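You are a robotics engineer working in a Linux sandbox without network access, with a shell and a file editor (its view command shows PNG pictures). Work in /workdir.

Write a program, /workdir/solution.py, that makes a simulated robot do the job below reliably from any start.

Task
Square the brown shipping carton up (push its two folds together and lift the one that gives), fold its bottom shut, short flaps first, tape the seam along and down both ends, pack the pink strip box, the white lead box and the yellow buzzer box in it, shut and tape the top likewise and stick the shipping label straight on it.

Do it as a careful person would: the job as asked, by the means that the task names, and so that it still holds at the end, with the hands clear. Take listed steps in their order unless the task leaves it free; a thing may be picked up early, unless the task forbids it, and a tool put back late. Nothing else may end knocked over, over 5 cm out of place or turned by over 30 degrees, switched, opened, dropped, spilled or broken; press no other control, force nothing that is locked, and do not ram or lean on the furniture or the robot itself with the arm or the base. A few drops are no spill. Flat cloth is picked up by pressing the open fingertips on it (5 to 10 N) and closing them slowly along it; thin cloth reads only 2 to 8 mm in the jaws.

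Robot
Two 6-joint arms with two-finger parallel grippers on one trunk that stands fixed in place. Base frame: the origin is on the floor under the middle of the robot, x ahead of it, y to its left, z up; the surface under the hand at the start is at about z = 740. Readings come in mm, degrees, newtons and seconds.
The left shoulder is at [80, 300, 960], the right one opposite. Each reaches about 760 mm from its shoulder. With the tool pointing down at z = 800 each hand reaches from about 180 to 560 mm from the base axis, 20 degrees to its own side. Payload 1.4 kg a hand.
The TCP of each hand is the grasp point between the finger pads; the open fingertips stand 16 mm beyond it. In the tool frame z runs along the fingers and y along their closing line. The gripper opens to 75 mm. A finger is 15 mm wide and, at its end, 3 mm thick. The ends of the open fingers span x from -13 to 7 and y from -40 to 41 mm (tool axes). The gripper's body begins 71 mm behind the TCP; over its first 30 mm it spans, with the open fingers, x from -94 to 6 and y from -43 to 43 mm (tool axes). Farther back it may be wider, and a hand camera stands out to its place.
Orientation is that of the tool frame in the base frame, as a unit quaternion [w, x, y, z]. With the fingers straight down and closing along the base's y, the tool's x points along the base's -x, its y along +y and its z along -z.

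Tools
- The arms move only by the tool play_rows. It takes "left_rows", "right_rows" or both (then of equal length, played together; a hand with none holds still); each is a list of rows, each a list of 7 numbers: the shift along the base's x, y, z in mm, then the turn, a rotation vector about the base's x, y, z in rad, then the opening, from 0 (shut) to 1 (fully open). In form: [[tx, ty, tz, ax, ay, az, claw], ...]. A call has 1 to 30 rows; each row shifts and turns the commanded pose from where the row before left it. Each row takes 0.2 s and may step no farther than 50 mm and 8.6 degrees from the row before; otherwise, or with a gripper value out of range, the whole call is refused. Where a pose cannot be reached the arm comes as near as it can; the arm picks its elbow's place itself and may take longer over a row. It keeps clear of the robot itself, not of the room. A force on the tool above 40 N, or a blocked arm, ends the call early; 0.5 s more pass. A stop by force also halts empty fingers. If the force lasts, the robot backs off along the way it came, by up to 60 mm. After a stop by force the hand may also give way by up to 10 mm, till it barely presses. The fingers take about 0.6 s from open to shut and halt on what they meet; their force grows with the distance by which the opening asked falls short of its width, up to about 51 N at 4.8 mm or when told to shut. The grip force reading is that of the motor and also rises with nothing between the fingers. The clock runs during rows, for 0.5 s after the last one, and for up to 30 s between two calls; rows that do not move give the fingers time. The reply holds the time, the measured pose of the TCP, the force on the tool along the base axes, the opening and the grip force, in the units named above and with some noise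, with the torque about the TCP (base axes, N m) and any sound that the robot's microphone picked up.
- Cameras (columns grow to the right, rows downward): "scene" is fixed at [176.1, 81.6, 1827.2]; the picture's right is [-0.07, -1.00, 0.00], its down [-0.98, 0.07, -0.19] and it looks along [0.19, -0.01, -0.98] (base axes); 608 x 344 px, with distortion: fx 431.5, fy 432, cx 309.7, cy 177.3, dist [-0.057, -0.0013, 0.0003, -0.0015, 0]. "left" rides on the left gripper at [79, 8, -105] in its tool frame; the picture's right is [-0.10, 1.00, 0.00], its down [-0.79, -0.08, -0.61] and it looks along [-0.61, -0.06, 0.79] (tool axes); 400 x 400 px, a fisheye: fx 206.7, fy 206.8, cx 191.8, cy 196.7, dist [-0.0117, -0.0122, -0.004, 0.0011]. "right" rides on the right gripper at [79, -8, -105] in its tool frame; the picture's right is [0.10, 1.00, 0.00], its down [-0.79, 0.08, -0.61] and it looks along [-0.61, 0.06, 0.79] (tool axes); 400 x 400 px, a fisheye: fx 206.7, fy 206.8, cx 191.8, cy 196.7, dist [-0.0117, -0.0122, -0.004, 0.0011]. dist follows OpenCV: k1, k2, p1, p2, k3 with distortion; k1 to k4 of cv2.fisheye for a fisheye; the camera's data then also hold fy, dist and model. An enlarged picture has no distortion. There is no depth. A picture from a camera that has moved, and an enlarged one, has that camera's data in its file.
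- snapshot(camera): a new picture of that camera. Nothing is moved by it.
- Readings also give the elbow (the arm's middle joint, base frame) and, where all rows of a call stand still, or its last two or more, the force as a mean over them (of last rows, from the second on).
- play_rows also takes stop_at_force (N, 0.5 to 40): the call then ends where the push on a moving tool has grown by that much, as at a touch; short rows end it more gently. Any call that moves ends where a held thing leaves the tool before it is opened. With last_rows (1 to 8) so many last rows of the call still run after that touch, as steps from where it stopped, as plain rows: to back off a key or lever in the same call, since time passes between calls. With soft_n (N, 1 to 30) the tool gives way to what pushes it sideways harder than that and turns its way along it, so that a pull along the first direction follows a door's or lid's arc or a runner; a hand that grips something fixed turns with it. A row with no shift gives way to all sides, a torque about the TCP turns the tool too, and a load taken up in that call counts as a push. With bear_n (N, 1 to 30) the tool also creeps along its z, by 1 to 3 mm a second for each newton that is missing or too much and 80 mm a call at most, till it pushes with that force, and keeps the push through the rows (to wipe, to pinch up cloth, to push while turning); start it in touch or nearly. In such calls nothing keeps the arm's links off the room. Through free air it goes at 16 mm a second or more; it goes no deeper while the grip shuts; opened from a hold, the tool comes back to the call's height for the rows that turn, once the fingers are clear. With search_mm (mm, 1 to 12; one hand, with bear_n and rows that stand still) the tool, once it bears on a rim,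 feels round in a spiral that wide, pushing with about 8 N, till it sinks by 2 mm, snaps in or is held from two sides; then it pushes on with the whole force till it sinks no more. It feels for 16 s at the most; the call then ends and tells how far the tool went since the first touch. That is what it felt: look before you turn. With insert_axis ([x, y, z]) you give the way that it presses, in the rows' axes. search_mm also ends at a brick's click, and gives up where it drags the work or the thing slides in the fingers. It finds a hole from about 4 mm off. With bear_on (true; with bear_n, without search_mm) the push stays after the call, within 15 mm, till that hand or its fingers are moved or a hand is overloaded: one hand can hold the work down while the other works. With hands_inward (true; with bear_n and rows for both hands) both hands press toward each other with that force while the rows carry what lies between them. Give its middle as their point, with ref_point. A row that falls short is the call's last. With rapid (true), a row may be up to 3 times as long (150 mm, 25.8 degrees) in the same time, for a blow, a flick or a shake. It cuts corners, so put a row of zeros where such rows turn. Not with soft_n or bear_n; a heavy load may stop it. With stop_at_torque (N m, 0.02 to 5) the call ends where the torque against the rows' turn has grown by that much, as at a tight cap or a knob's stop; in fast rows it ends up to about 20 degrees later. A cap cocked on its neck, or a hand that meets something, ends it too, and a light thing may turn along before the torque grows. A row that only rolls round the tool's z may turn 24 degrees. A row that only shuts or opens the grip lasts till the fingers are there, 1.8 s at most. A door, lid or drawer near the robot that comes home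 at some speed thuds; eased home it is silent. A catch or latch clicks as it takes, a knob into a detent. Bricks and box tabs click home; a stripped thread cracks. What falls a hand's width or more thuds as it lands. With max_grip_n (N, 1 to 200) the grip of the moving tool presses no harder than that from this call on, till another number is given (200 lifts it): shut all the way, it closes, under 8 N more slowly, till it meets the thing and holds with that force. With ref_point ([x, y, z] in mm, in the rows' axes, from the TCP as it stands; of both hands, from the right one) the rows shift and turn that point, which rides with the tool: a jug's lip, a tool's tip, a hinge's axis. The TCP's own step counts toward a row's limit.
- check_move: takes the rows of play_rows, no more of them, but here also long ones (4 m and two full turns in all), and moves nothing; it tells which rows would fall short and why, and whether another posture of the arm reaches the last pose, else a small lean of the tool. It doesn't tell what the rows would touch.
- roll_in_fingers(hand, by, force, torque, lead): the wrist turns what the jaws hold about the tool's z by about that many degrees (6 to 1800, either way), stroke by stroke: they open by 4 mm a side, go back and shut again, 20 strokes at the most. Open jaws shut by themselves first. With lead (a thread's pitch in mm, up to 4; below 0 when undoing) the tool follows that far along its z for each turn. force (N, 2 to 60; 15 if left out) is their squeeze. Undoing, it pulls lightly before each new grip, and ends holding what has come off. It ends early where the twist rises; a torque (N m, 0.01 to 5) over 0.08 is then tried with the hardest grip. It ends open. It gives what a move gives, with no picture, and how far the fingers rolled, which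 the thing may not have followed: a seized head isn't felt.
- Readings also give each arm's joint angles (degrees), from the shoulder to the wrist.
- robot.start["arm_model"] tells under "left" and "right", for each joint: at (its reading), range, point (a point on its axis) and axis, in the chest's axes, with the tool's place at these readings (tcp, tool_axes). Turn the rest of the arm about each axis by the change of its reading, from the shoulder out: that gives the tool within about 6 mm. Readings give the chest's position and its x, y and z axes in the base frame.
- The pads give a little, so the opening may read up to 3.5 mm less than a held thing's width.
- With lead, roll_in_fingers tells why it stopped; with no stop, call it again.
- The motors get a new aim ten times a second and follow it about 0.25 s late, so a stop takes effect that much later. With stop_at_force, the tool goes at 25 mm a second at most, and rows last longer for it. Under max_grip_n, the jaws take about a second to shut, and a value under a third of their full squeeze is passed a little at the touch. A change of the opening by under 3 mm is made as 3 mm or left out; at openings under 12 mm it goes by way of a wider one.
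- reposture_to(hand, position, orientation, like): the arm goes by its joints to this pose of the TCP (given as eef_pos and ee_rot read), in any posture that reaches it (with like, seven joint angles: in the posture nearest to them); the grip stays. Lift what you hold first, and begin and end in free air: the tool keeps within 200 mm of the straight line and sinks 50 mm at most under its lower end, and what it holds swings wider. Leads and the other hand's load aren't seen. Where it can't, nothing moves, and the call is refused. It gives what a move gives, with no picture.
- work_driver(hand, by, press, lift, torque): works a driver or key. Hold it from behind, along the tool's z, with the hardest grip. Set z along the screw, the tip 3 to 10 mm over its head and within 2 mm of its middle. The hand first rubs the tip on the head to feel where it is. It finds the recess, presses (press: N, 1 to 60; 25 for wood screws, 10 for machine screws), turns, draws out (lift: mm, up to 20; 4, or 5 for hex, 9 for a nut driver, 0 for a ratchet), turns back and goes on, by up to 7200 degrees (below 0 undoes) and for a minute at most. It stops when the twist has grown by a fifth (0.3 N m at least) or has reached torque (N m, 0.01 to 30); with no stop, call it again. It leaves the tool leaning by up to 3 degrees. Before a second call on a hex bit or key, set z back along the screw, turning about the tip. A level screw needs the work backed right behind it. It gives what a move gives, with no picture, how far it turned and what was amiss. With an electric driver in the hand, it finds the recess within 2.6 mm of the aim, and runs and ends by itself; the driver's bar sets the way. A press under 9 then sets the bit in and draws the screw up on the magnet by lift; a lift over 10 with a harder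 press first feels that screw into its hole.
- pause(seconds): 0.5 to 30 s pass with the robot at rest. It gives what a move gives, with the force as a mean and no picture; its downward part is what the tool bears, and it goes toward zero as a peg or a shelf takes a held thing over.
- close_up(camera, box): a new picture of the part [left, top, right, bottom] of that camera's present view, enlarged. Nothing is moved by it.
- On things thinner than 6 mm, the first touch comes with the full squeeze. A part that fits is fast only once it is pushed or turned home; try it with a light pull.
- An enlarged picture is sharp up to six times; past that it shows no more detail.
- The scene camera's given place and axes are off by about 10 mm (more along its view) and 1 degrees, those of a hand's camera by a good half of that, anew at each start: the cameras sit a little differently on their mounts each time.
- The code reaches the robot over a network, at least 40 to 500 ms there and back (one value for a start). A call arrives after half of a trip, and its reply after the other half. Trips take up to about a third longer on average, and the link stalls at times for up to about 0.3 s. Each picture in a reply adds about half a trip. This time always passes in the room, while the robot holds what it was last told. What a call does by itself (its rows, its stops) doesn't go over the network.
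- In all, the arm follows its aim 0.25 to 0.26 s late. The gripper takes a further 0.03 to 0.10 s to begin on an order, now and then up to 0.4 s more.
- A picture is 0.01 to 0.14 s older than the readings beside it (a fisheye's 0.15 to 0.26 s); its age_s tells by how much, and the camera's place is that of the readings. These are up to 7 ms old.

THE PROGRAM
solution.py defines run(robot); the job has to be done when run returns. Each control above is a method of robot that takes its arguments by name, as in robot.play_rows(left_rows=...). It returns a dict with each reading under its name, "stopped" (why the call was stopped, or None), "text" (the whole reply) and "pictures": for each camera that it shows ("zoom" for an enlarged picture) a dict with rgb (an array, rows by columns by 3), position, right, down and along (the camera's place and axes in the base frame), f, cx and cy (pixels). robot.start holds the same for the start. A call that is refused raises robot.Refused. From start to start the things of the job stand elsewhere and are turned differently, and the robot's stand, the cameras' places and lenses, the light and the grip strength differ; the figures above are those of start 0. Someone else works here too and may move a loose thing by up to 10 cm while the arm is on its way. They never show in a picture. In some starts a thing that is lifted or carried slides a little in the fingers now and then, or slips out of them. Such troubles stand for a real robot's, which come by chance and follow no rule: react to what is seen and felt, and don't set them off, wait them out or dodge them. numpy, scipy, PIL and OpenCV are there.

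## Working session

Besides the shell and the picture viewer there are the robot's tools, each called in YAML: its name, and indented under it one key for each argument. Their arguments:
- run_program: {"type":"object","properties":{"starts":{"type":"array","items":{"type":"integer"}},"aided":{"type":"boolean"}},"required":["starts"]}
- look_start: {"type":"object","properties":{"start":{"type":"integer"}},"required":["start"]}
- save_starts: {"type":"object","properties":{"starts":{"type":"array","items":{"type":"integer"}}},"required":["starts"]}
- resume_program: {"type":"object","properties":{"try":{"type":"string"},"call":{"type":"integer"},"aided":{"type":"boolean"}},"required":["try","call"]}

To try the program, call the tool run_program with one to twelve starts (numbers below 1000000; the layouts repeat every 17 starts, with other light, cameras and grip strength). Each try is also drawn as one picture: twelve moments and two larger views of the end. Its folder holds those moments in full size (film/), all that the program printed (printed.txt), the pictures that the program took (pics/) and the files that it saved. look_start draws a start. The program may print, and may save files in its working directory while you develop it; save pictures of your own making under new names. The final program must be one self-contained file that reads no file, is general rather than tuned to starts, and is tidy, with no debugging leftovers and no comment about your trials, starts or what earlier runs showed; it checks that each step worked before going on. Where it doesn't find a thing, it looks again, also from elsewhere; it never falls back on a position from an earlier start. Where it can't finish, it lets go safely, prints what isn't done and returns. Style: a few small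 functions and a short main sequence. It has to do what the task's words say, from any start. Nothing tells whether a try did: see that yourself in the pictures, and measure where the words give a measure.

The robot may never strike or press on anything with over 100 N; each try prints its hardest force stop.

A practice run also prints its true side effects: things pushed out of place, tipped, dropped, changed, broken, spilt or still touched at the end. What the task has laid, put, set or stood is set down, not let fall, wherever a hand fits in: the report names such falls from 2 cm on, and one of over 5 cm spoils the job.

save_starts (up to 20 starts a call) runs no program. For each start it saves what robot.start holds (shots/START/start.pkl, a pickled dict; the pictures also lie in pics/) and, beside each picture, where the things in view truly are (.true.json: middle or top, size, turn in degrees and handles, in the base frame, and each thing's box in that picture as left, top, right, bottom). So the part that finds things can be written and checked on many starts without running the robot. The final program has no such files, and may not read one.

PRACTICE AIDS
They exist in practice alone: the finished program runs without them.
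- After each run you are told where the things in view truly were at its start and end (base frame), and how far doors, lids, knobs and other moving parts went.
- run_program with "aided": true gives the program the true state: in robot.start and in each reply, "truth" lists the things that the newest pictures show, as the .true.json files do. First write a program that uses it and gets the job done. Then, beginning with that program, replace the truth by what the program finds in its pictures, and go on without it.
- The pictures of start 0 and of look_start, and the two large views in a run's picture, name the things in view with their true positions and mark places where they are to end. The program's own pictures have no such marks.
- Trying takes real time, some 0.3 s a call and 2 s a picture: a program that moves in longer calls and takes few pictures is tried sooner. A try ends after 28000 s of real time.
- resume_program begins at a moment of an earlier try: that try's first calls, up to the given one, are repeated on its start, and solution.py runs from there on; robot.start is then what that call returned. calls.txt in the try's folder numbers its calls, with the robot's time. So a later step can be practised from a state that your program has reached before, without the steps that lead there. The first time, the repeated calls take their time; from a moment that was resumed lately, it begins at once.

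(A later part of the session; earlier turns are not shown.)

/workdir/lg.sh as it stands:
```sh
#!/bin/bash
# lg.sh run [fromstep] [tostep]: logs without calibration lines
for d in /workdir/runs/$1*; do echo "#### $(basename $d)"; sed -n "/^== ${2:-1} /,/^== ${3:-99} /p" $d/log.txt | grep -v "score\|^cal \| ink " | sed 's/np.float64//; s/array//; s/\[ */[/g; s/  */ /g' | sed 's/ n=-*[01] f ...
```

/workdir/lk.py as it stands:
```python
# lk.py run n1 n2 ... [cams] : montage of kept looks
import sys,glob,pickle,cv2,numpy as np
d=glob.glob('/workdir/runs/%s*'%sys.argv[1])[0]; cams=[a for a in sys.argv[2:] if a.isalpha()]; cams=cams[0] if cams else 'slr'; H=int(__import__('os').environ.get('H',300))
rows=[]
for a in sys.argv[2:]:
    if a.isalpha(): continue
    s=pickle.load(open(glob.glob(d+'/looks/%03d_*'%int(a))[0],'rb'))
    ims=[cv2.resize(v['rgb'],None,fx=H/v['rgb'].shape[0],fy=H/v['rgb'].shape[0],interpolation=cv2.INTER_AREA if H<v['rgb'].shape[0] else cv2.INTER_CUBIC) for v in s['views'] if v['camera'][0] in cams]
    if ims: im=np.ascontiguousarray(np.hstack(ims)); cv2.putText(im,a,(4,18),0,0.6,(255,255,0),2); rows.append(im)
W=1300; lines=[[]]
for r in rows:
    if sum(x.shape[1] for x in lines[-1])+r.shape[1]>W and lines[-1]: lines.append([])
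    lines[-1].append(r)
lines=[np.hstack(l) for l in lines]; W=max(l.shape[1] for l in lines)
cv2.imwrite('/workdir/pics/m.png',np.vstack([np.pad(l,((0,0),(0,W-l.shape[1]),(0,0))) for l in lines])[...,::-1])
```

run_program:
  starts: [0,5,9,13]
  aided: true

```text
start 0: the program ran to its end; ended at 360 s after 290 calls; force stops 0; side effects: ship carton back bottom is still touched; picture: runs/117_start0/film.png
truly, at the start (base frame, mm): pink strip box middle [420.0, 270.0, 758.0], turned 171.0 degrees; brown shipping carton inside top [348.0, 84.0, 818.0], turned -87.0 degrees; white lead box middle [317.0, 406.0, 759.0], turned -175.0 degrees; yellow buzzer box middle [477.0, 471.0, 757.0], turned 65.0 degrees; shipping label middle [613.0, -229.0, 815.0], turned -101.0 degrees; brown shipping carton back bottom flap middle [311.0, -68.0, 751.0], turned to 0.0 degrees (shut 90.0, open 0.0); brown shipping carton front bottom flap middle [303.0, 81.0, 742.0], turned to 0.0 degrees (shut 90.0, open 0.0); brown shipping carton left bottom flap middle [306.0, 117.0, 748.0], turned to 0.0 degrees (shut 90.0, open 0.0); brown shipping carton back wall middle [400.0, -64.0, 751.0], turned to 178.0 degrees (shut 90.0, open 0.0); brown shipping carton left wall middle [390.0, 121.0, 748.0], turned to 2.0 degrees (shut 90.0, open 0.0); brown shipping carton back top flap middle [489.0, -59.0, 751.0], turned to 0.0 degrees (shut 90.0, open 0.0); brown shipping carton front top flap middle [481.0, 91.0, 742.0], turned to 0.0 degrees (shut 90.0, open 0.0); brown shipping carton left top flap middle [475.0, 126.0, 748.0], turned to 0.0 degrees (shut 90.0, open 0.0)
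truly, at the end (base frame, mm): brown shipping carton middle [308.0, -11.0, 866.0], turned -89.0 degrees; pink strip box middle [463.0, 374.0, 758.0], turned -178.0 degrees; brown shipping carton inside top [385.0, -10.0, 911.0], turned -89.0 degrees; yellow buzzer box middle [477.0, 471.0, 757.0], turned 65.0 degrees; shipping label middle [613.0, -229.0, 815.0], turned -101.0 degrees; brown shipping carton right bottom flap middle [387.0, -123.0, 951.0], turned to 9.1 degrees (shut 90.0, open 0.0); brown shipping carton left bottom flap middle [380.0, 61.0, 932.0], turned to 60.9 degrees (shut 90.0, open 0.0); brown shipping carton back bottom flap middle [460.0, -23.0, 955.0], turned to 1.7 degrees (shut 90.0, open 0.0); brown shipping carton left wall middle [383.0, 95.0, 867.0], turned to 84.2 degrees (shut 90.0, open 0.0); brown shipping carton right wall middle [387.0, -129.0, 867.0], turned to 84.2 degrees (shut 90.0, open 0.0); brown shipping carton back wall middle [461.0, -23.0, 867.0], turned to 95.8 degrees (shut 90.0, open 0.0); brown shipping carton front bottom flap middle [304.0, -11.0, 955.0], turned to -5.8 degrees (shut 90.0, open 0.0); brown shipping carton left top flap middle [383.0, 95.0, 782.0], turned to -1.2 degrees (shut 90.0, open 0.0); brown shipping carton right top flap middle [387.0, -129.0, 782.0], turned to -0.0 degrees (shut 90.0, open 0.0); brown shipping carton back top flap middle [461.0, -23.0, 778.0], turned to 0.1 degrees (shut 90.0, open 0.0); brown shipping carton front top flap middle [308.0, -11.0, 778.0], turned to 0.1 degrees (shut 90.0, open 0.0)
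truly, parts that move: brown shipping carton back bottom flap turns from 90 (shut) to 0 (open) degrees: 0 at the start, -5.1 to 2.3 on the way, 1.7 at the end; brown shipping carton front bottom flap turns from 90 (shut) to 0 (open) degrees: 0 at the start, -5.8 to 0.2 on the way, -5.8 at the end; brown shipping carton left bottom flap turns from 90 (shut) to 0 (open) degrees: 0 at the start, 0 to 121.9 on the way, 60.9 at the end; brown shipping carton back wall turns from 90 (shut) to 0 (open) degrees: 178 at the start, 64.4 to 178 on the way, 95.8 at the end; brown shipping carton left wall turns from 90 (shut) to 0 (open) degrees: 2 at the start, 2 to 115.6 on the way, 84.2 at the end; brown shipping carton back top flap turns from 90 (shut) to 0 (open) degrees: 0 at the start, -2 to 1.3 on the way, 0.1 at the end; brown shipping carton front top flap turns from 90 (shut) to 0 (open) degrees: 0 at the start, 0 to 4.8 on the way, 0.1 at the end; brown shipping carton left top flap turns from 90 (shut) to 0 (open) degrees: 0 at the start, -1.4 to 0 on the way, -1.2 at the end

start 5: the program ran to its end; ended at 1160 s after 979 calls; force stops 0; side effects: none; picture: runs/117_start5/film.png
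truly, at the start (base frame, mm): pink strip box middle [435.0, 65.0, 758.0], turned 8.0 degrees; brown shipping carton inside top [352.0, -106.0, 818.0], turned -99.0 degrees; white lead box middle [459.0, 279.0, 759.0], turned 76.0 degrees; yellow buzzer box middle [647.0, 211.0, 757.0], turned -174.0 degrees; shipping label middle [565.0, -440.0, 815.0], turned -95.0 degrees; brown shipping carton front bottom flap middle [308.0, -99.0, 742.0], turned to 0.0 degrees (shut 90.0, open 0.0); brown shipping carton left bottom flap middle [317.0, -65.0, 748.0], turned to 0.0 degrees (shut 90.0, open 0.0); brown shipping carton back bottom flap middle [285.0, -248.0, 751.0], turned to 0.0 degrees (shut 90.0, open 0.0); brown shipping carton left wall middle [401.0, -78.0, 748.0], turned to 2.0 degrees (shut 90.0, open 0.0); brown shipping carton back wall middle [373.0, -261.0, 751.0], turned to 178.0 degrees (shut 90.0, open 0.0); brown shipping carton left top flap middle [485.0, -91.0, 748.0], turned to 0.0 degrees (shut 90.0, open 0.0); brown shipping carton front top flap middle [484.0, -126.0, 742.0], turned to 0.0 degrees (shut 90.0, open 0.0); brown shipping carton back top flap middle [461.0, -274.0, 751.0], turned to 0.0 degrees (shut 90.0, open 0.0); leaflet middle [729.0, -122.0, 873.0], turned -95.0 degrees
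truly, at the end (base frame, mm): brown shipping carton middle [489.0, 29.0, 792.0], turned -84.0 degrees; shipping label middle [378.0, 15.0, 846.0], turned 5.0 degrees; brown shipping carton left top flap middle [408.0, 92.0, 839.0], turned to 89.9 degrees (shut 90.0, open 0.0); brown shipping carton left wall middle [402.0, 129.0, 792.0], turned to 87.4 degrees (shut 90.0, open 0.0); brown shipping carton right top flap middle [419.0, -55.0, 839.0], turned to 89.9 degrees (shut 90.0, open 0.0); brown shipping carton right wall middle [424.0, -93.0, 792.0], turned to 87.4 degrees (shut 90.0, open 0.0); label feeder middle [591.0, -442.0, 777.0], turned -95.0 degrees; brown shipping carton back top flap middle [375.0, 11.0, 843.0], turned to 90.1 degrees (shut 90.0, open 0.0); brown shipping carton front top flap middle [451.0, 25.0, 843.0], turned to 90.2 degrees (shut 90.0, open 0.0); brown shipping carton back wall middle [337.0, 7.0, 792.0], turned to 92.6 degrees (shut 90.0, open 0.0)
truly, parts that move: brown shipping carton front bottom flap turns from 90 (shut) to 0 (open) degrees: 0 at the start, -1 to 90.3 on the way, 90 at the end; brown shipping carton left bottom flap turns from 90 (shut) to 0 (open) degrees: 0 at the start, 0 to 124.7 on the way, 89.7 at the end; brown shipping carton back bottom flap turns from 90 (shut) to 0 (open) degrees: 0 at the start, -7.2 to 90.3 on the way, 90 at the end; brown shipping carton left wall turns from 90 (shut) to 0 (open) degrees: 2 at the start, 2 to 120.2 on the way, 87.4 at the end; brown shipping carton back wall turns from 90 (shut) to 0 (open) degrees: 178 at the start, 59.8 to 178 on the way, 92.6 at the end; brown shipping carton left top flap turns from 90 (shut) to 0 (open) degrees: 0 at the start, -1.1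 to 128.4 on the way, 89.9 at the end; brown shipping carton front top flap turns from 90 (shut) to 0 (open) degrees: 0 at the start, -7.2 to 90.3 on the way, 90.2 at the end; brown shipping carton back top flap turns from 90 (shut) to 0 (open) degrees: 0 at the start, -1.9 to 90.3 on the way, 90.1 at the end

start 9: the program ran to its end; ended at 242 s after 194 calls; force stops 0; side effects: none; picture: runs/117_start9/film.png
truly, at the start (base frame, mm): brown shipping carton middle [339.0, -27.0, 742.0], turned -94.0 degrees; pink strip box middle [303.0, 176.0, 758.0], turned -9.0 degrees; brown shipping carton inside top [295.0, -24.0, 818.0], turned -94.0 degrees; white lead box middle [240.0, 327.0, 759.0], turned -108.0 degrees; yellow buzzer box middle [400.0, 366.0, 757.0], turned 80.0 degrees; shipping label middle [544.0, -361.0, 815.0], turned -96.0 degrees; brown shipping carton back wall middle [329.0, -177.0, 751.0], turned to 178.0 degrees (shut 90.0, open 0.0); brown shipping carton back bottom flap middle [241.0, -171.0, 751.0], turned to 0.0 degrees (shut 90.0, open 0.0); brown shipping carton front bottom flap middle [251.0, -21.0, 742.0], turned to 0.0 degrees (shut 90.0, open 0.0); brown shipping carton left wall middle [342.0, 8.0, 748.0], turned to 2.0 degrees (shut 90.0, open 0.0); brown shipping carton left bottom flap middle [257.0, 14.0, 748.0], turned to 0.0 degrees (shut 90.0, open 0.0); brown shipping carton right wall middle [327.0, -212.0, 744.0], turned to 2.0 degrees (shut 90.0, open 0.0); brown shipping carton right bottom flap middle [242.0, -206.0, 744.0], turned to -0.0 degrees (shut 90.0, open 0.0); brown shipping carton back top flap middle [418.0, -183.0, 751.0], turned to 0.0 degrees (shut 90.0, open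 0.0); brown shipping carton front top flap middle [428.0, -33.0, 742.0], turned to 0.0 degrees (shut 90.0, open 0.0); brown shipping carton left top flap middle [427.0, 2.0, 748.0], turned to 0.0 degrees (shut 90.0, open 0.0)
truly, at the end (base frame, mm): brown shipping carton middle [339.0, -27.0, 742.0], turned -94.0 degrees; pink strip box middle [281.0, 414.0, 758.0], turned -23.0 degrees; brown shipping carton inside top [295.0, -24.0, 818.0], turned -94.0 degrees; white lead box middle [175.0, 295.0, 759.0], turned -109.0 degrees; yellow buzzer box middle [400.0, 366.0, 757.0], turned 80.0 degrees; shipping label middle [544.0, -361.0, 815.0], turned -96.0 degrees; red tape gun middle [331.0, -492.0, 769.0], turned 25.0 degrees; brown shipping carton right wall middle [327.0, -212.0, 744.0], turned to 2.0 degrees (shut 90.0, open 0.0); brown shipping carton right bottom flap middle [242.0, -206.0, 744.0], turned to -0.0 degrees (shut 90.0, open 0.0); brown shipping carton back wall middle [329.0, -177.0, 751.0], turned to 178.0 degrees (shut 90.0, open 0.0); brown shipping carton right top flap middle [412.0, -218.0, 744.0], turned to -0.0 degrees (shut 90.0, open 0.0); brown shipping carton back bottom flap middle [241.0, -171.0, 751.0], turned to 0.0 degrees (shut 90.0, open 0.0); brown shipping carton back top flap middle [418.0, -183.0, 751.0], turned to 0.0 degrees (shut 90.0, open 0.0); label feeder middle [570.0, -364.0, 777.0], turned -96.0 degrees; brown shipping carton left bottom flap middle [257.0, 14.0, 748.0], turned to 0.0 degrees (shut 90.0, open 0.0); brown shipping carton left wall middle [342.0, 8.0, 748.0], turned to 2.0 degrees (shut 90.0, open 0.0)
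truly, parts that move: brown shipping carton back wall turns from 90 (shut) to 0 (open) degrees: 178 at the start, 178 to 178 on the way, 178 at the end; brown shipping carton back bottom flap turns from 90 (shut) to 0 (open) degrees: 0 at the start, 0 to 0 on the way, 0 at the end; brown shipping carton front bottom flap turns from 90 (shut) to 0 (open) degrees: 0 at the start, 0 to 0 on the way, 0 at the end; brown shipping carton left wall turns from 90 (shut) to 0 (open) degrees: 2 at the start, 2 to 2 on the way, 2 at the end; brown shipping carton left bottom flap turns from 90 (shut) to 0 (open) degrees: 0 at the start, 0 to 0 on the way, 0 at the end; brown shipping carton right wall turns from 90 (shut) to 0 (open) degrees: 2 at the start, 2 to 2 on the way, 2 at the end; brown shipping carton right bottom flap turns from 90 (shut) to 0 (open) degrees: -0 at the start, -0 to -0 on the way, -0 at the end; brown shipping carton back top flap turns from 90 (shut) to 0 (open) degrees: 0 at the start, 0 to 0 on the way, 0 at the end

start 13: the program ran to its end; ended at 343 s after 221 calls; force stops 1, the hardest at 40 N; side effects: none; picture: runs/117_start13/film.png
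truly, at the start (base frame, mm): brown shipping carton middle [261.0, -80.0, 742.0], turned -80.0 degrees; pink strip box middle [332.0, 186.0, 758.0], turned 36.0 degrees; brown shipping carton inside top [217.0, -88.0, 818.0], turned -80.0 degrees; white lead box middle [229.0, 336.0, 759.0], turned 129.0 degrees; yellow buzzer box middle [455.0, 149.0, 757.0], turned -12.0 degrees; shipping label middle [543.0, -408.0, 815.0], turned -66.0 degrees; brown shipping carton back top flap middle [375.0, -212.0, 751.0], turned to 0.0 degrees (shut 90.0, open 0.0); brown shipping carton back wall middle [287.0, -228.0, 751.0], turned to 178.0 degrees (shut 90.0, open 0.0); brown shipping carton left top flap middle [338.0, -30.0, 748.0], turned to 0.0 degrees (shut 90.0, open 0.0); brown shipping carton front top flap middle [348.0, -64.0, 742.0], turned to 0.0 degrees (shut 90.0, open 0.0); brown shipping carton back bottom flap middle [200.0, -243.0, 751.0], turned to 0.0 degrees (shut 90.0, open 0.0); brown shipping carton left wall middle [254.0, -46.0, 748.0], turned to 2.0 degrees (shut 90.0, open 0.0); brown shipping carton front bottom flap middle [173.0, -96.0, 742.0], turned to 0.0 degrees (shut 90.0, open 0.0); brown shipping carton left bottom flap middle [171.0, -61.0, 748.0], turned to 0.0 degrees (shut 90.0, open 0.0); red tape gun middle [323.0, -478.0, 769.0], turned 3.0 degrees; label feeder middle [567.0, -397.0, 777.0], turned -66.0 degrees
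truly, at the end (base frame, mm): brown shipping carton middle [416.0, 159.0, 742.0], turned -95.0 degrees; pink strip box middle [391.0, 398.0, 758.0], turned -1.0 degrees; brown shipping carton inside top [371.0, 163.0, 818.0], turned -95.0 degrees; white lead box middle [253.0, 396.0, 759.0], turned 180.0 degrees; yellow buzzer box middle [513.0, 396.0, 757.0], turned -1.0 degrees; shipping label middle [543.0, -408.0, 815.0], turned -66.0 degrees; brown shipping carton back bottom flap middle [316.0, 38.0, 822.0], turned to 0.0 degrees (shut 90.0, open 0.0); brown shipping carton right wall middle [400.0, -16.0, 781.0], turned to 30.8 degrees (shut 90.0, open 0.0); brown shipping carton back wall middle [404.0, 30.0, 822.0], turned to 149.2 degrees (shut 90.0, open 0.0); brown shipping carton right bottom flap middle [315.0, -8.0, 780.0], turned to -0.1 degrees (shut 90.0, open 0.0); brown shipping carton right top flap middle [484.0, -24.0, 780.0], turned to -0.0 degrees (shut 90.0, open 0.0); brown shipping carton back top flap middle [492.0, 22.0, 822.0], turned to 0.0 degrees (shut 90.0, open 0.0); brown shipping carton left bottom flap middle [335.0, 213.0, 784.0], turned to 0.2 degrees (shut 90.0, open 0.0); brown shipping carton front bottom flap middle [327.0, 167.0, 742.0], turned to 1.1 degrees (shut 90.0, open 0.0); brown shipping carton left wall middle [420.0, 205.0, 784.0], turned to 30.8 degrees (shut 90.0, open 0.0); leaflet middle [682.0, -29.0, 873.0], turned -90.0 degrees
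truly, parts that move: brown shipping carton back top flap turns from 90 (shut) to 0 (open) degrees: 0 at the start, 0 to 0 on the way, 0 at the end; brown shipping carton back wall turns from 90 (shut) to 0 (open) degrees: 178 at the start, 93.2 to 178 on the way, 149.2 at the end; brown shipping carton left top flap turns from 90 (shut) to 0 (open) degrees: 0 at the start, 0 to 0 on the way, 0 at the end; brown shipping carton front top flap turns from 90 (shut) to 0 (open) degrees: 0 at the start, 0 to 1.3 on the way, 1.3 at the end; brown shipping carton back bottom flap turns from 90 (shut) to 0 (open) degrees: 0 at the start, 0 to 0 on the way, 0 at the end; brown shipping carton left wall turns from 90 (shut) to 0 (open) degrees: 2 at the start, 2 to 86.8 on the way, 30.8 at the end; brown shipping carton front bottom flap turns from 90 (shut) to 0 (open) degrees: 0 at the start, 0 to 1.1 on the way, 1.1 at the end; brown shipping carton left bottom flap turns from 90 (shut) to 0 (open) degrees: 0 at the start, 0 to 0.2 on the way, 0.2 at the end
```

```bash
cd /workdir; W=170 ./lg.sh 117_start0 5 | tail -14;  W=170 ./lg.sh 117_start9 1 | tail -24; W=170 ./lg.sh 117_start13 2 | tail -32
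```

```text
 short t285 l at [388.6 31.3 899. ] err [-2.5 -1.5 -1.9] 0.7deg F [-0.8 -1.8 3.9] w 0.0
 #12 t289 slr [388.8 -37.6 918. ] yaw -1.0 tip 0 w=86 n=0 f=0 l=63 r=0 fit 0.43 | off [2.4 -0.7] 0.1 tip 0
 #13 t295 slr [389.8 -37.7 918. ] yaw -1.4 tip 0 w=86 n=0 f=5 l=63 r=0 fit 0.41 | off [3.5 -0.7] -0.4 f+5 tip 0
 far flap t301 l at [462.2 65.3 976.8] err [-2.3 0.8 2.1] 1.8deg F [-0.7 1.4 0.9] w 2.8
 #14 t307 slr [388.1 -35.1 918. ] yaw -1.0 tip 0 w=88 n=0 f=5 l=63 r=0 fit 0.34 | off [2.7 1.2] -0.6 tip 0
 short t318 r at [427. -156.2 922.3] err [40.4 -44.9 21.4] 13.6deg F [0.5 -11.7 17.6] w 0.0
 #15 t322 slr [388.5 -29.4 918. ] yaw -1.4 tip 0 w=86 n=0 f=5 l=63 r=10 fit 0.34 | off [3.7 1. ] -0.4 n+5 tip 0
 #16 t325 slr [388. -29.8 918. ] yaw -1.5 tip 0 w=86 n=0 f=5 l=63 r=10 fit 0.34 | off [3.2 0.6] -0.6 n+5 tip 0
 short t337 r at [425.1 -155.4 922.4] err [39.4 -47.1 21.5] 13.9deg F [1. -13. 17.4] w 0.0
 #17 t341 slr [386.8 -29.1 918. ] yaw -1.7 tip 0 w=86 n=0 f=5 l=63 r=11 fit 0.32 | off [3.2 0.8] -0.6 n+6 tip 0
 #18 t345 slr [386.4 -29.8 918. ] yaw -1.8 tip 0 w=85 n=0 f=5 l=63 r=11 fit 0.34 | off [3. 0.3] -0.7 n+6 tip 0
 short t355 r at [421.7 -155.3 922.3] err [38.1 -46. 21.5] 13.9deg F [0.1 -11.7 19.3] w 0.0
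 #19 t359 slr [386.5 -29. 918. ] yaw -1.9 tip 0 w=85 n=0 f=5 l=63 r=11 fit 0.32 | off [3.4 0.4] -0.7 n+6 tip 0
FAILED a short flap did not fold call 290
 grip t150 l at [205.7 341.6 834.7] err [-0. 0.8 -0.5] 0.4deg F [2.3 1.4 -1.7] w 0.0
 #3 t154 white [168. 297.] 73 err [-0.1 -4.2] -0.8 ['s', 'l']
parking white (180, 0, -10, 12) -6 (240, 430, 0) 10
parking pink (180, 0, 0, 0) 10 (280, 415, 340) 10
 #4 t163 pink [301. 185.] -7 err [0.4 -3. ] -0.4 ['s', 'l']
 grip t171 l at [287.6 190.1 772.6] err [-10.6 5.1 -2.4] 0.9deg F [2.4 -1.6 -1.8] w 74.7
 #5 t175 pink [302. 185.] -6 err [1. -2.2] 0.1 ['s', 'l']
parking white (180, 0, -10, 12) -6 (240, 430, 0) 10
parking pink (180, 0, 0, 0) 10 (280, 415, 340) 10
 #6 t180 pink [301. 185.] -7 err [0.5 -3. ] -0.4 ['s', 'l']
 grip t189 l at [287.4 189.6 772.1] err [-10.9 4.5 -2.9] 1.0deg F [2.6 -0.7 -2.2] w 74.7
 #7 t192 pink [302. 186.] -7 err [1.1 -1.9] 0.0 ['s', 'l']
parking white (180, 0, -10, 12) -6 (240, 430, 0) 10
parking pink (180, 0, 0, 0) 10 (280, 415, 340) 10
 #8 t198 pink [301. 185.] -7 err [0.5 -2.7] -0.6 ['s', 'l']
 grip t206 l at [287.3 190.8 772.8] err [-11. 5.3 -2.2] 1.0deg F [2.3 -1.3 -2.2] w 74.7
 #9 t210 pink [301. 186.] -7 err [0.5 -1.8] -0.1 ['s', 'l']
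parking white (180, 0, -10, 12) -6 (240, 430, 0) 10
parking pink (180, 0, 0, 0) 10 (280, 415, 340) 10
 #10 t215 pink [301. 185.] -7 err [0.1 -2.8] -0.6 ['s', 'l']
 grip t226 l at [301.2 185.5 773.2] err [3.2 0.1 -1.8] 0.8deg F [-1.2 1.7 1.8] w 50.8
 #11 t241 pink [270. 422.] 160 err [0.6 -2.5] 0.4 ['s', 'l']
parking white (180, 0, -10, 12) -6 (460, 460, 120) 10
FAILED no free place for the boxes call 194
#### 117_start13
== 2 draw_flat call 162 t250
site (0, -20, 7) worth 10
 #7 t260 flat [263. -154.] -78 err [-1.8 1.6] 1.1 ['s', 'l', 'r']
STOP ["right hand out of reach, approached as far as the arm can: row 2 (row 2: the arm would meet the robot's body; short by 7.0 mm and 1.0 degrees)"]
 drawn t277 l at [393.9 52.7 762.9] err [-1.8 3.9 -3.8] 1.6deg F [-4.8 3.9 15.8] w 0.0
 drawn t277 r at [398.2 -144. 767.3] err [2.7 1.7 0.6] 0.8deg F [-0.2 -0.8 8. ] w 0.0
 #8 t282 flat [403. -45.] -75 err [-0.9 3.5] 0.1 ['s', 'l', 'r']
== 3 square_up call 185 t282
 #9 t293 slr [353.1 -59. 744.9] yaw 14.8 tip 0 w=1 fit 0.39 | off [-1.4 -0.1] 0.0 tip 0
STOP stopped in row 3 (left hand): the force on the tool passed its limit at 40 N (the readings are from after the stop); the commanded pose is now the measured one
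 touch t300 l at [311.9 170.4 755. ] err [-4.4 1.5 -0.1] 2.0deg F [-0.1 0.4 2.7] w 0.0
 touch t300 r at [412.7 -215.2 758.5] err [-2. 0.1 2.8] 0.2deg F [5.8 -5.4 -2.3] w 11.8
 span 1 -0
 span 7 2
 span 12 6
 span 18 10
 span 25 16
 span 45 33
 span 70 69
 span 86 97
 squared t314 l at [312.3 170.9 755.3] err [-4. 2. 0.2] 1.7deg F [-1.5 0.6 2.7] w 0.0
 squared t314 r at [378.4 -77. 910.5] err [-0.3 1.8 3.2] 0.4deg F [4.6 -1.7 0.7] w 11.9
 left off t318 l at [304.5 209.9 755.1] err [-0.4 -2.5 0. ] 0.5deg F [2.2 -1.5 -0.6] w 0.0
 left off t318 r at [377.9 -84.1 900.2] err [-0.8 -5.4 -4.1] 3.0deg F [0.1 0. 1.9] w 11.9
 #10 t321 slr [332.3 41.6 818.9] yaw 15.9 tip 0 w=88 fit -0.30 | off [7.1 -29.3] 5.3 w+16 tip 15
== 4 stand_bottom_up call 212 t321
site (-10, 0, 0) worth 10
 #11 t342 slr [346.5 101. 781.6] yaw -4.4 tip 0 w=30 fit 0.36 | off [-0.3 0.2] 0.1 tip 0
UNREACHABLE left [249.5 113.6 841.2] (([-63.1, 47.5, 185.9, -120.7, 16.1, 65.3]), (-32.705560644126464))
FAILED the left hand cannot reach its place call 221
```

```bash
cd /workdir; W=170 ./lg.sh 117_start5 6 | grep -v "down \|drawn\|grip t"
```

```text
#### 117_start5
== 6 fold_long_flaps call 304 t363
site (0, 0, 0) worth 10
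 #20 t367 slr [411. -52.4 918. ] yaw 0.8 tip 0 w=88 n=0 f=2 l=63 r=84 fit 0.41 | off [1.9 1.7] -1.0 tip 0
 #21 t377 slr [410.8 -53.6 918. ] yaw 0.8 tip 0 w=88 n=0 f=2 l=63 r=84 fit 0.41 | off [1. 0.8] -0.9 tip 0
 #22 t397 slr [412.1 -52.8 918. ] yaw 1.3 tip 0 w=88 n=0 f=67 l=89 r=89 fit 0.40 | off [1.2 -0.3] 0.1 tip 0
 near 14 6 [-22.5 9.9 60.3]
 near 16 4 [-22. 12.6 59.3]
 near 17 5 [-21.8 13.4 58.8]
 near 18 7 [-22.2 13.8 57.6]
 near 22 8 [-22.3 17.4 56.4]
 near 30 9 [-21.6 25.7 52.7]
 near 41 9 [-22.7 36.2 47.7]
 near 48 8 [-22.7 42.2 42.1]
 near 49 8 [-21.7 42.1 41.5]
 near 49 10 [-22.5 41.6 41.1]
 near 48 11 [-22.5 40. 41.1]
 near 48 12 [-21.7 40.5 40.3]
 near 48 12 [-21.9 40.9 40.9]
 near 49 12 [-21.9 40.9 40.1]
 #23 t415 slr [412.5 -54.2 918. ] yaw 1.8 tip 0 w=88 n=50 f=71 l=89 r=89 fit 0.36 | off [0.8 -1.8] 0.2 tip 0
 #24 t422 slr [418.3 -53.3 918. ] yaw 1.6 tip 0 w=88 n=90 f=87 l=89 r=89 fit 0.30 | off [1.2 -1.1] -0.1 tip 0
 #25 t425 slr [417.9 -70.4 918. ] yaw 2.3 tip 0 w=88 n=46 f=47 l=89 r=89 fit 0.36 | off [1.5 0.1] 0.3 tip 0
== 7 tape_seam call 365 t425
site (-10, 0, 0) worth 10
 #26 t436 slr [417. -69.8 918. ] yaw 0.9 tip 0 w=88 n=46 f=47 l=89 r=89 fit 0.36 | off [0.5 0.7] -1.1 tip 0
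 slid t446 l at [355.5 42.9 905.4] err [2.2 -6.3 4.9] 2.0deg F [4. -1.1 -0.9] w 55.9
 slid t446 r at [398.7 -201.1 901.8] err [-4.3 8.2 1.3] 2.5deg F [4.2 -2. 0.7] w 55.9
 #27 t448 slr [379.3 -80.1 918. ] yaw 45.0 tip 0 w=88 n=46 f=47 l=89 r=89 fit 0.38 | off [0. 1.5] 0.1 tip 0
gun stand (-40, 0, 20) 10
 #28 t459 gun [523. -612.] 11 err [-2.4 2.7] 0.0 ['s', 'r']
 gun t466 r at [470.1 -639.4 786.7] err [0.4 0.8 -6.3] 0.7deg F [1.5 -1.9 -2.3] w 55.9
 #29 t472 gun [523. -613.] 12 err [-2.8 2.1] 0.7 ['s', 'r']
 gun t481 r at [470.6 -640.4 781.7] err [1. 0.9 -11.3] 0.6deg F [0. 0.5 -7.3] w 21.7
 #30 t498 gun [484. -618.] 30 err [-2.3 1. ] -0.5 ['s', 'r']
 gun t506 r at [457.7 -656.7 786.2] err [1.4 -2.7 -7.8] 0.3deg F [1. 0.8 -6.7] w 21.7
 #31 t514 sl [381.1 -79.9 918. ] yaw 44.9 tip 0 w=88 n=47 f=46 l=89 r=89 fit 0.36 | off [1.8 1.7] -0.1 tip 0
 #32 t527 sl [381.8 -82.3 918. ] yaw 45.5 tip 0 w=88 n=88 f=92 l=89 r=89 fit 0.26 | off [1.7 0.3] 0.6 tip 0
 ready roller [154.9 -0.7 -29.6] F [0.8 1.3 -6.7] w 21.7 grip off [-1.9 -3.1 -0.6]
 up roller [125.4 -0.8 -18.5] F [4.4 -0.2 -7. ] w 21.7 
 over roller [96.5 -1.6 17. ] F [5.1 3.3 -2.8] w 21.7 
 first half roller [8.8 1.1 17.2] F [2.9 2.5 3.2] w 21.7 grip off [4.3 -0.3 0.8]
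 second half roller [-83.7 0.4 19.5] F [2.5 -1.7 -0.5] w 21.7 
 edge roller [-95.7 -1. 19. ] F [2.8 -2.4 0.9] w 21.7 
 round roller [-133. 0.2 -19.4] F [-1.7 -1.8 -1.6] w 21.7 
 HEARD heard: snap
 cut roller [-124.6 7.5 -48. ] F [-4.6 3.3 -1.4] w 21.7 
 away roller [-155.6 -1.8 -74.4] F [2.7 -2.4 -4.3] w 21.7 
 #36 t606 s [385.5 -90.3 918. ] yaw 49.7 tip 0 w=88 n=77 f=92 l=89 r=89 fit 0.43 | off [-0. 1.5] 0.6 n-13 tip 0
== 8 turn_over call 511 t606
site (0, 0, 0) worth 10
 #37 t621 slr [385.3 -89.9 918. ] yaw 48.7 tip 0 w=88 n=77 f=92 l=89 r=89 fit 0.30 | off [0.2 1.8] -0.3 n-13 tip 0
 slid t631 l at [474.3 115.3 897. ] err [-6.1 2.4 -3.6] 2.0deg F [-4.5 5.3 -0.1] w 56.2
 slid t631 r at [361.4 -115.8 907.4] err [17.3 -4.5 6.8] 4.5deg F [0.7 -6.8 4.3] w 56.2
 #38 t634 slr [424.6 -6.7 918. ] yaw 3.6 tip 0 w=88 n=77 f=92 l=89 r=89 fit 0.37 | off [-0. -0.6] -0.2 n-13 tip 0
UNREACHABLE right [409. -168.3 875. ] (([-4.6, 23.7, 138.5, -7.5, 81.6, -122.1]), (-4.146695632912284))
 #39 t642 slr [425.6 -6.2 918. ] yaw 3.7 tip 0 w=88 n=77 f=92 l=89 r=89 fit 0.26 | off [1. -0.1] -0.2 n-13 tip 0
 tipped t651 l at [423.9 128.4 859.8] err [4. -1.9 14. ] 3.2deg F [-2.5 5.8 3.5] w 55.9
 tipped t651 r at [424.5 -127.1 861.1] err [4.7 3.1 15.4] 3.4deg F [-1.4 -6.9 3.8] w 55.9
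 #40 t654 slr [368.8 -4. 819. ] yaw 1.7 tip 0 w=92 fit 0.29 | off [1.8 1.4] -0.4 tip 0
site (-20, 0, 0) worth 10
 #41 t667 sl [368.8 -5.3 819. ] yaw 1.8 tip 0 w=92 fit 0.46 | off [1.8 0.2] -0.3 tip 0
 lip t674 l at [391.3 2.6 946.2] err [1.3 0.1 0.9] 0.9deg F [-1.4 0.5 -1.5] w 2.7
 stood t684 l at [442.8 50.8 897.9] err [0.8 0.8 -0.1] 0.5deg F [0.1 0.4 2. ] w 2.7
 #42 t688 sl [367.7 41.6 843. ] yaw -0.5 tip 0 w=92 n=1 f=-3 l=1 r=2 fit 0.59 | off [0.6 1.1] -0.6 tip 0
== 9 pack call 577 t688
 #43 t695 white [437. 369.] 159 err [1.1 -0.3] 0.0 ['s', 'l']
 #44 t709 sl [367.8 42.1 843. ] yaw -0.7 tip 0 w=92 n=1 f=-3 l=1 r=2 fit 0.40 | off [0.7 1.6] -0.8 tip 0
 #45 t726 sl [369. 40.9 843. ] yaw -0.1 tip 0 w=92 n=1 f=-3 l=1 r=2 fit 0.65 | off [0.4 0.9] -0.9 tip 0
 boxes pink [-313. -74. -85.] 0 tilt 0 white [-51. 37. -77.] 89 tilt 0 yello [-318. 272. -86.] -179 tilt 0
 #47 t732 yellow [643. 357.] 0 err [1.1 -1. ] -0.1 ['s', 'l']
 #48 t748 sl [368.8 41. 843. ] yaw -0.0 tip 0 w=92 n=1 f=-3 l=1 r=2 fit 0.50 | off [0.2 1. ] -0.7 tip 0
 #49 t766 sl [369.1 40.7 843. ] yaw 0.2 tip 0 w=92 n=1 f=-3 l=1 r=2 fit 0.62 | off [0.5 0.4] -0.7 tip 0
 boxes pink [-313. -72. -85.] 0 tilt 0 white [-51. 37. -77.] 89 tilt 0 yello [63. 34. -79.] 89 tilt 0
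 #51 t772 pink [299. 353.] 0 err [3.2 -0.7] 0.7 ['s', 'l']
 #52 t787 sl [368.4 41.4 843. ] yaw -0.4 tip 0 w=92 n=1 f=-3 l=1 r=2 fit 0.40 | off [-0.1 1.1] -1.4 tip 0
 #53 t803 sl [363.6 41.3 843. ] yaw -1.2 tip 0 w=92 n=1 f=-3 l=1 r=2 fit 0.63 | off [0.5 1.4] -0.7 tip 0
 boxes pink [-1. -37. -78.] -90 tilt 0 white [-51. 39. -77.] 89 tilt 0 yello [64. 35. -79.] 87 tilt 0
== 10 fold_top_short_flaps call 689 t803
 #55 t811 slr [363.7 40.9 843. ] yaw -1.0 tip 0 w=94 n=1 f=-3 l=0 r=2 fit 0.35 | off [0.7 1.1] -0.5 tip 0
 short t822 l at [361.4 115.2 823.7] err [-3.5 -3.5 -2.2] 0.8deg F [0.5 -2.4 4.5] w 0.0
 short t822 r at [355.9 -27.2 821.4] err [-6.5 -0.1 -4.4] 1.1deg F [-0.4 2.7 4.5] w 0.0
 #56 t826 slr [351.3 40.1 843. ] yaw -0.9 tip 0 w=93 n=1 f=-3 l=64 r=65 fit 0.40 | off [1.7 -0.1] -0.2 tip 0
 #57 t832 slr [351.6 40.7 843. ] yaw -1.2 tip 0 w=93 n=1 f=-4 l=64 r=65 fit 0.36 | off [2. 0.5] -0.5 tip 0
 far flap t837 l at [433.7 143.6 899. ] err [-1.1 0.7 -0.7] 0.6deg F [0.6 0.2 0.2] w 2.7
== 11 fold_long_flaps call 717 t837
site (20, -20, -5) worth 10
 #58 t844 slr [423.4 -73.4 843. ] yaw -5.7 tip 0 w=93 n=1 f=-4 l=64 r=65 fit 0.40 | off [1.6 1. ] -0.8 tip 0
 #59 t851 slr [422.5 -74.3 843. ] yaw -6.0 tip 0 w=93 n=1 f=-4 l=64 r=65 fit 0.43 | off [0.6 0.6] -1.0 tip 0
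 #60 t874 slr [420.8 -74.1 843. ] yaw -5.5 tip 0 w=93 n=-0 f=66 l=89 r=89 fit 0.41 | off [0.4 -1.1] -0.4 tip 0
 near 12 6 [-22.9 7.4 57.9]
 near 15 5 [-22.6 10.1 58.2]
 near 16 6 [-23.3 11.1 57.7]
 near 17 7 [-22.7 12.3 57.5]
 near 20 9 [-22.3 15.2 56. ]
 near 28 10 [-22.6 22.7 52.5]
 near 39 10 [-22.6 32.6 46.6]
 near 51 9 [-23.1 42.5 38.1]
 #61 t888 slr [420.3 -74.1 843. ] yaw -5.6 tip 0 w=93 n=70 f=68 l=89 r=89 fit 0.32 | off [-0.1 -1. ] -0.5 tip 0
 #62 t894 slr [420.7 -73.6 843. ] yaw -5.9 tip 0 w=93 n=91 f=85 l=89 r=89 fit 0.24 | off [0.4 -0.5] -0.9 tip 0
 #63 t898 slr [413.9 -81.3 843. ] yaw -5.5 tip 0 w=93 n=49 f=45 l=89 r=89 fit 0.38 | off [0.7 1.7] -0.7 tip 0
== 12 tape_seam call 774 t898
site (0, 0, 0) worth 10
 #64 t914 slr [413. -82. 843.] yaw -5.4 tip 0 w=93 n=49 f=45 l=89 r=89 fit 0.37 | off [-0.2 1. ] -0.6 tip 0
LOOSE stopped in row 6 (right hand): the held thing left the tool; the commanded pose is now the measured one
 slid t924 l at [366.7 46. 829. ] err [3.4 -3.1 3.4] 1.5deg F [3.2 0.9 -3. ] w 55.9
 slid t924 r at [411.4 -203.7 827.1] err [-1.6 5.6 1.6] 1.6deg F [-4.4 -2.1 1.2] w 56.2
 #65 t927 slr [392. -79.7 843. ] yaw 43.2 tip 0 w=93 n=49 f=45 l=89 r=89 fit 0.37 | off [-0.1 1.1] -0.4 tip 0
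 #66 t942 gun [490. -622.] 28 err [-0.5 1.8] -0.9 ['s', 'r']
 gun t950 r at [462.2 -656.4 788.1] err [1. 0.1 -5.9] 0.6deg F [-0.5 0.3 -6.8] w 21.7
 #67 t959 sl [392.1 -79.7 843. ] yaw 43.2 tip 0 w=93 n=49 f=45 l=89 r=89 fit 0.44 | off [-0. 1.1] -0.3 tip 0
 #68 t971 sl [393. -81.3 843. ] yaw 43.4 tip 0 w=93 n=87 f=87 l=89 r=89 fit 0.23 | off [1.2 -0. ] -0.4 tip 0
 ready roller [151.2 -1.3 -28.2] F [-1.6 -1.7 -4. ] w 21.7 grip off [3.7 -0.9 1.6]
 up roller [126.7 1.9 -21.1] F [5.4 0.2 -8.2] w 21.7 
 over roller [93. -2.4 18.1] F [4.7 2.9 -3.1] w 21.7 
 first half roller [8.8 1.6 18.9] F [4. 2.3 3.5] w 21.7 grip off [4.7 0.6 4.1]
 second half roller [-82.3 -0.3 20.6] F [2.7 -2.3 2.4] w 21.7 
 edge roller [-95.9 -4.6 20.1] F [2.5 -1.8 2.3] w 21.7 
 round roller [-135.8 1.3 -18.8] F [-0.8 -0.7 -1.4] w 21.7 
 cut roller [-135.5 13. -45. ] F [-6.2 1.9 -2.8] w 21.7 
 away roller [-163.4 6.6 -65.4] F [2.7 -1.8 -2.9] w 21.7 
 #72 t1047 s [391.7 -80.8 843. ] yaw 43.4 tip 0 w=93 n=81 f=81 l=89 r=89 fit 0.46 | off [-0.4 1.2] 0.1 n-9 f-10 tip 0
== 13 put_gun_back call 883 t1047
 #73 t1055 gun [492. -630.] 27 err [-3.3 -1.2] -1.0 ['s', 'r']
 gun t1063 r at [449.8 -672. 783.1] err [1.3 -0.7 -9.9] 0.2deg F [1.2 0.7 -6.6] w 21.7
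== 14 stick_label call 903 t1071
label grip (0, 30) 10
site (0, 0, 0) worth 10
 #74 t1081 slr [392.3 -81. 843. ] yaw 43.3 tip 0 w=93 n=81 f=81 l=89 r=89 fit 0.37 | off [-0. 0.6] -0.1 n-9 f-10 tip 0
 slid t1091 l at [447.7 131.7 823.9] err [-17.6 -1.1 -1.8] 4.3deg F [4. 5.8 3.3] w 57.8
 slid t1091 r at [358.9 -106.2 829.6] err [29.7 -15. 3.9] 8.5deg F [0.6 -8.7 3.9] w 56.2
 #75 t1094 slr [407.8 9.6 843. ] yaw 4.3 tip 0 w=93 n=81 f=81 l=89 r=89 fit 0.32 | off [0.5 0. ] -0.7 n-9 f-10 tip 0
 #76 t1106 label [552. -448.] -6 err [-2. 2.3] -0.1 ['s', 'r']
 label up (([458., 62., 64.]), 'yaw', (-10.910748249441227), 'tilt', 36) w 0.0
 #78 t1122 slr [408.3 9.7 843. ] yaw 4.6 tip 0 w=93 n=81 f=81 l=89 r=89 fit 0.38 | off [1. 0.1] -0.5 n-9 f-10 tip 0
 label over (([-13., -36., 82.]), 'yaw', (88.81758781503052), 'tilt', 45) w 0.0
 dab t1150 l at [375.7 15. 862.7] err [5.5 -5.1 6.2] 2.2deg F [0.8 0.7 9.7] w 0.0
 dab t1154 l at [378.2 -25.4 863.7] err [4.8 -5.5 7.2] 2.0deg F [0.2 1. 9.4] w 0.0
 label end (([-0., -36., 3.]), 'yaw', (89.81758781503052), 'tilt', 0) w 74.9
== 15 withdraw call 977 t1156
DONE t1160
call 979
```

```bash
cd /workdir; ls runs/117_start5 runs/117_start5/film; python3 -c "
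import cv2; im=cv2.imread('runs/117_start5/film.png'); print(im.shape)"; H=320 python3 lk.py 117_start0 14 15 18
```

```text
runs/117_start5:
calls.txt
ck00.pkl
ck01.pkl
ck02.pkl
ck03.pkl
ck04.pkl
ck05.pkl
ck06.pkl
ck07.pkl
ck08.pkl
ck09.pkl
ck10.pkl
ck11.pkl
ck12.pkl
ck13.pkl
ck14.pkl
ck15.pkl
ck17.pkl
film
film.png
log.txt
looks
pics
printed.txt
solution.py

runs/117_start5/film:
00_0s.png
01_45s.png
02_79s.png
03_161s.png
04_253s.png
05_350s.png
06_527s.png
07_642s.png
08_791s.png
09_972s.png
10_1075s.png
11_1160s.png
(1000, 1280, 3)
```

View /workdir/runs/117_start5/film.png

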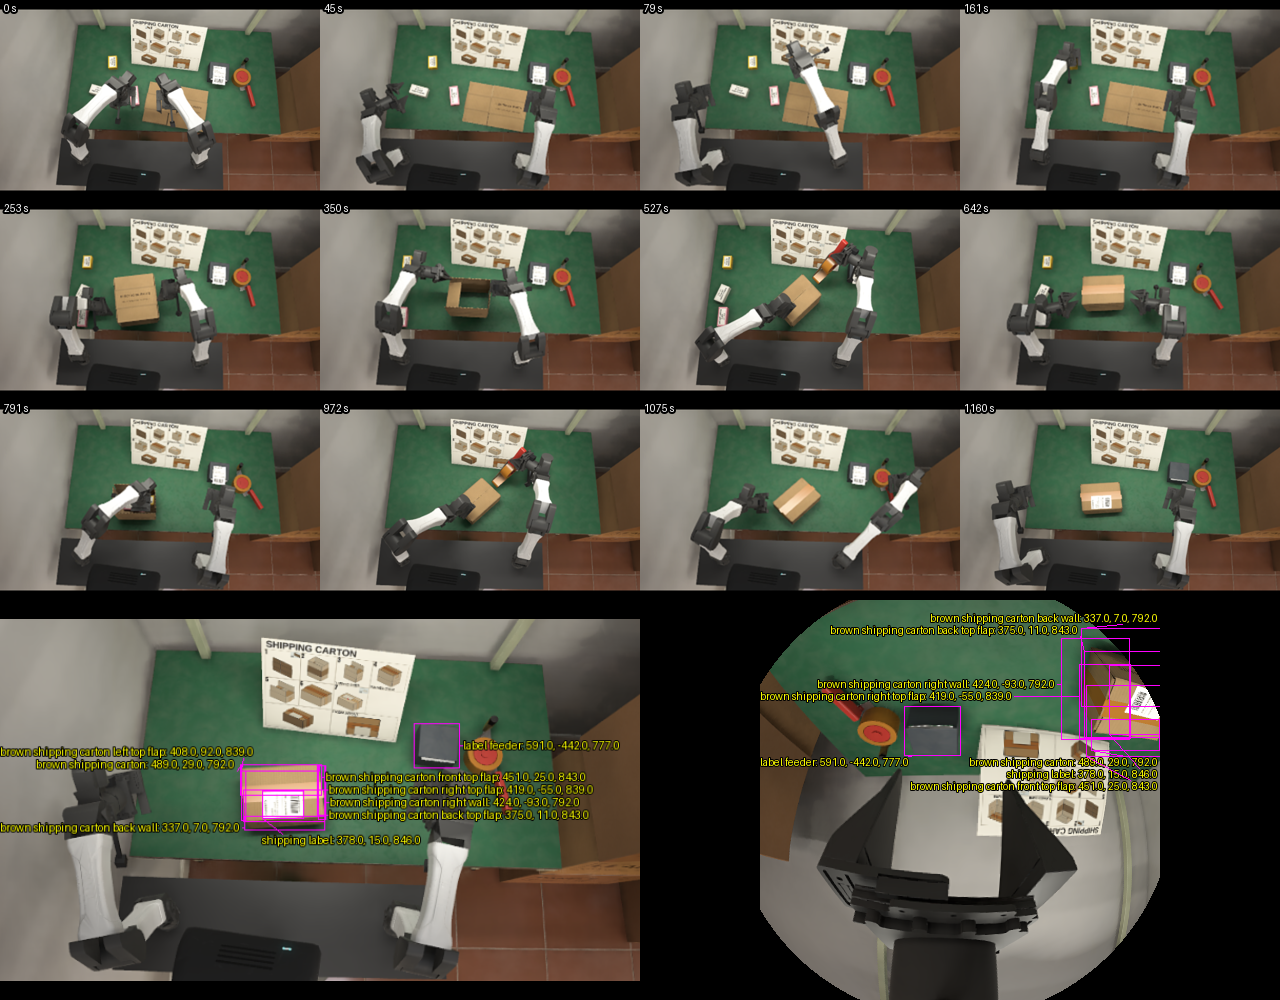

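View /workdir/pics/m.png

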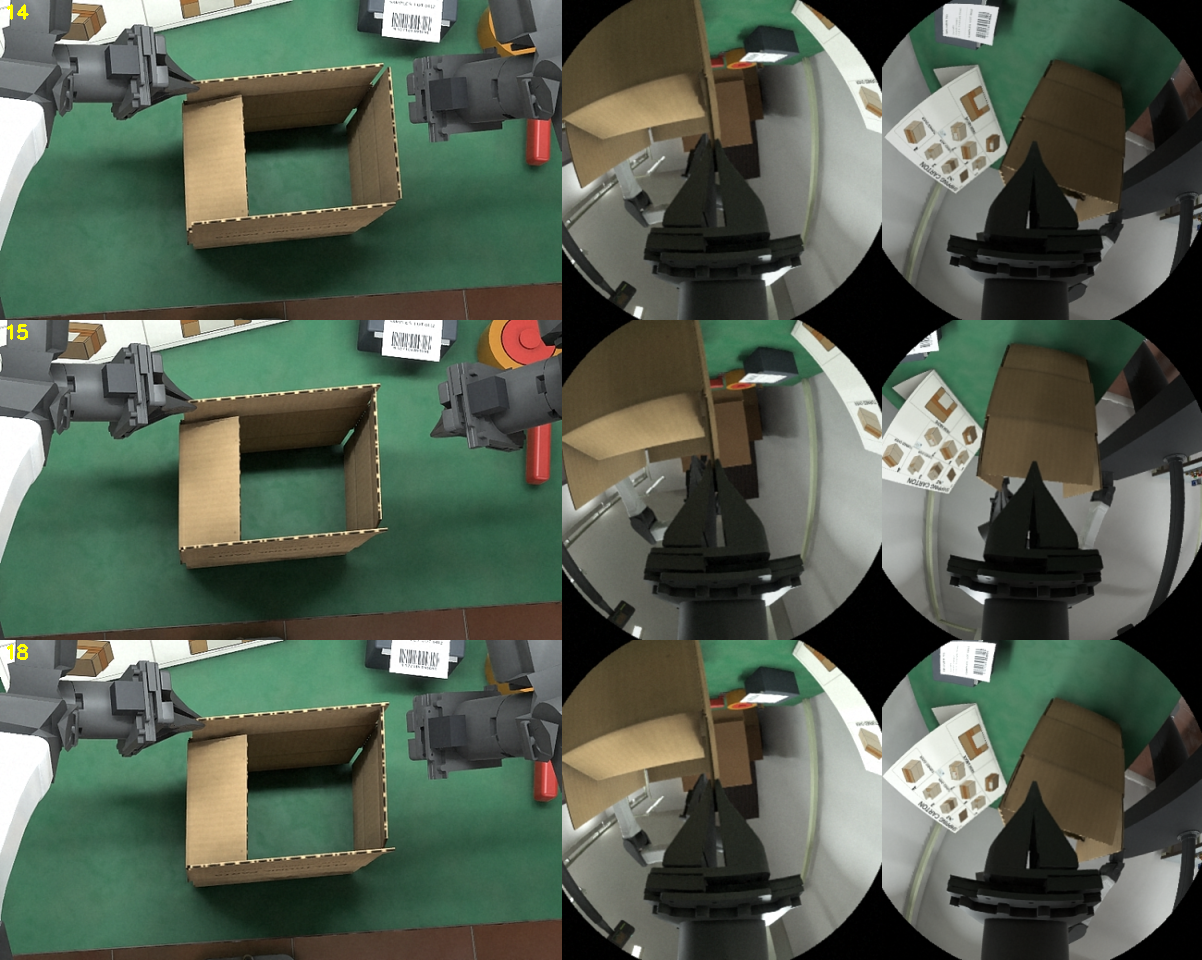

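```bash
cd /workdir; sed -n 186,200p runs/117_start13/calls.txt | cut -c1-260; echo; sed -n 108,126p runs/117_start9/calls.txt | cut -c1-200;  W=170 ./lg.sh 117_start9 0 | head -12
```

```text
186 285.8 s play_rows
187 287.6 s play_rows
188 288.8 s play_rows
189 289.8 s play_rows
190 290.8 s play_rows
191 291.1 s close_up
192 292.6 s pause
193 292.9 s snapshot
194 293.5 s snapshot
195 295.7 s play_rows
196 297.6 s play_rows
197 300.3 s play_rows
198 302.1 s play_rows
199 303.4 s play_rows
200 304.7 s play_rows

108 160.7 s play_rows
109 161.6 s play_rows
110 161.8 s close_up
111 163.0 s pause
112 163.2 s snapshot
113 164.7 s play_rows
114 165.6 s play_rows
115 166.4 s play_rows
116 167.3 s play_rows
117 168.6 s play_rows
118 169.5 s play_rows
119 170.4 s play_rows
120 171.3 s play_rows
121 172.2 s play_rows
122 173.4 s play_rows
123 173.6 s close_up
124 174.9 s pause
125 175.0 s snapshot
126 176.3 s play_rows
#### 117_start9
== 0 survey call 0 t0
edge 135 wall 570 flat [345. -94.] -92 err [1.7 -2.9] -0.1|gun [357. -472.] 27 err [0.6 6.8] -0.4|label [560. -336.] -5 err [-3.4 3.4] -1.3|pink [302. 187.] -7 err [0.9 -
== 1 clear_site call 88 t111
parking white (180, 20, 40, -12) 10 (240, 400, 300) 10
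 #1 t140 white [167. 297.] 73 err [-1.3 -4.8] -0.4 ['s', 'l']
STOP ["left hand out of reach, approached as far as the arm can: row 2 (row 2: the arm would meet the robot's body; short by 16.0 mm and 1.0 degrees)"]
 #2 t143 white [168. 298.] 73 err [-0.5 -3.3] 0.0 ['s', 'l']
STOP ["left hand out of reach, approached as far as the arm can: row 1 (row 1: the arm would meet the robot's body; short by 15.0 mm and 1.0 degrees)"]
STOP ["left hand out of reach, approached as far as the arm can: row 1 (row 1: the arm would meet the robot's body; short by 19.0 mm and 1.0 degrees)"]
 grip t150 l at [205.7 341.6 834.7] err [-0. 0.8 -0.5] 0.4deg F [2.3 1.4 -1.7] w 0.0
 #3 t154 white [168. 297.] 73 err [-0.1 -4.2] -0.8 ['s', 'l']
```

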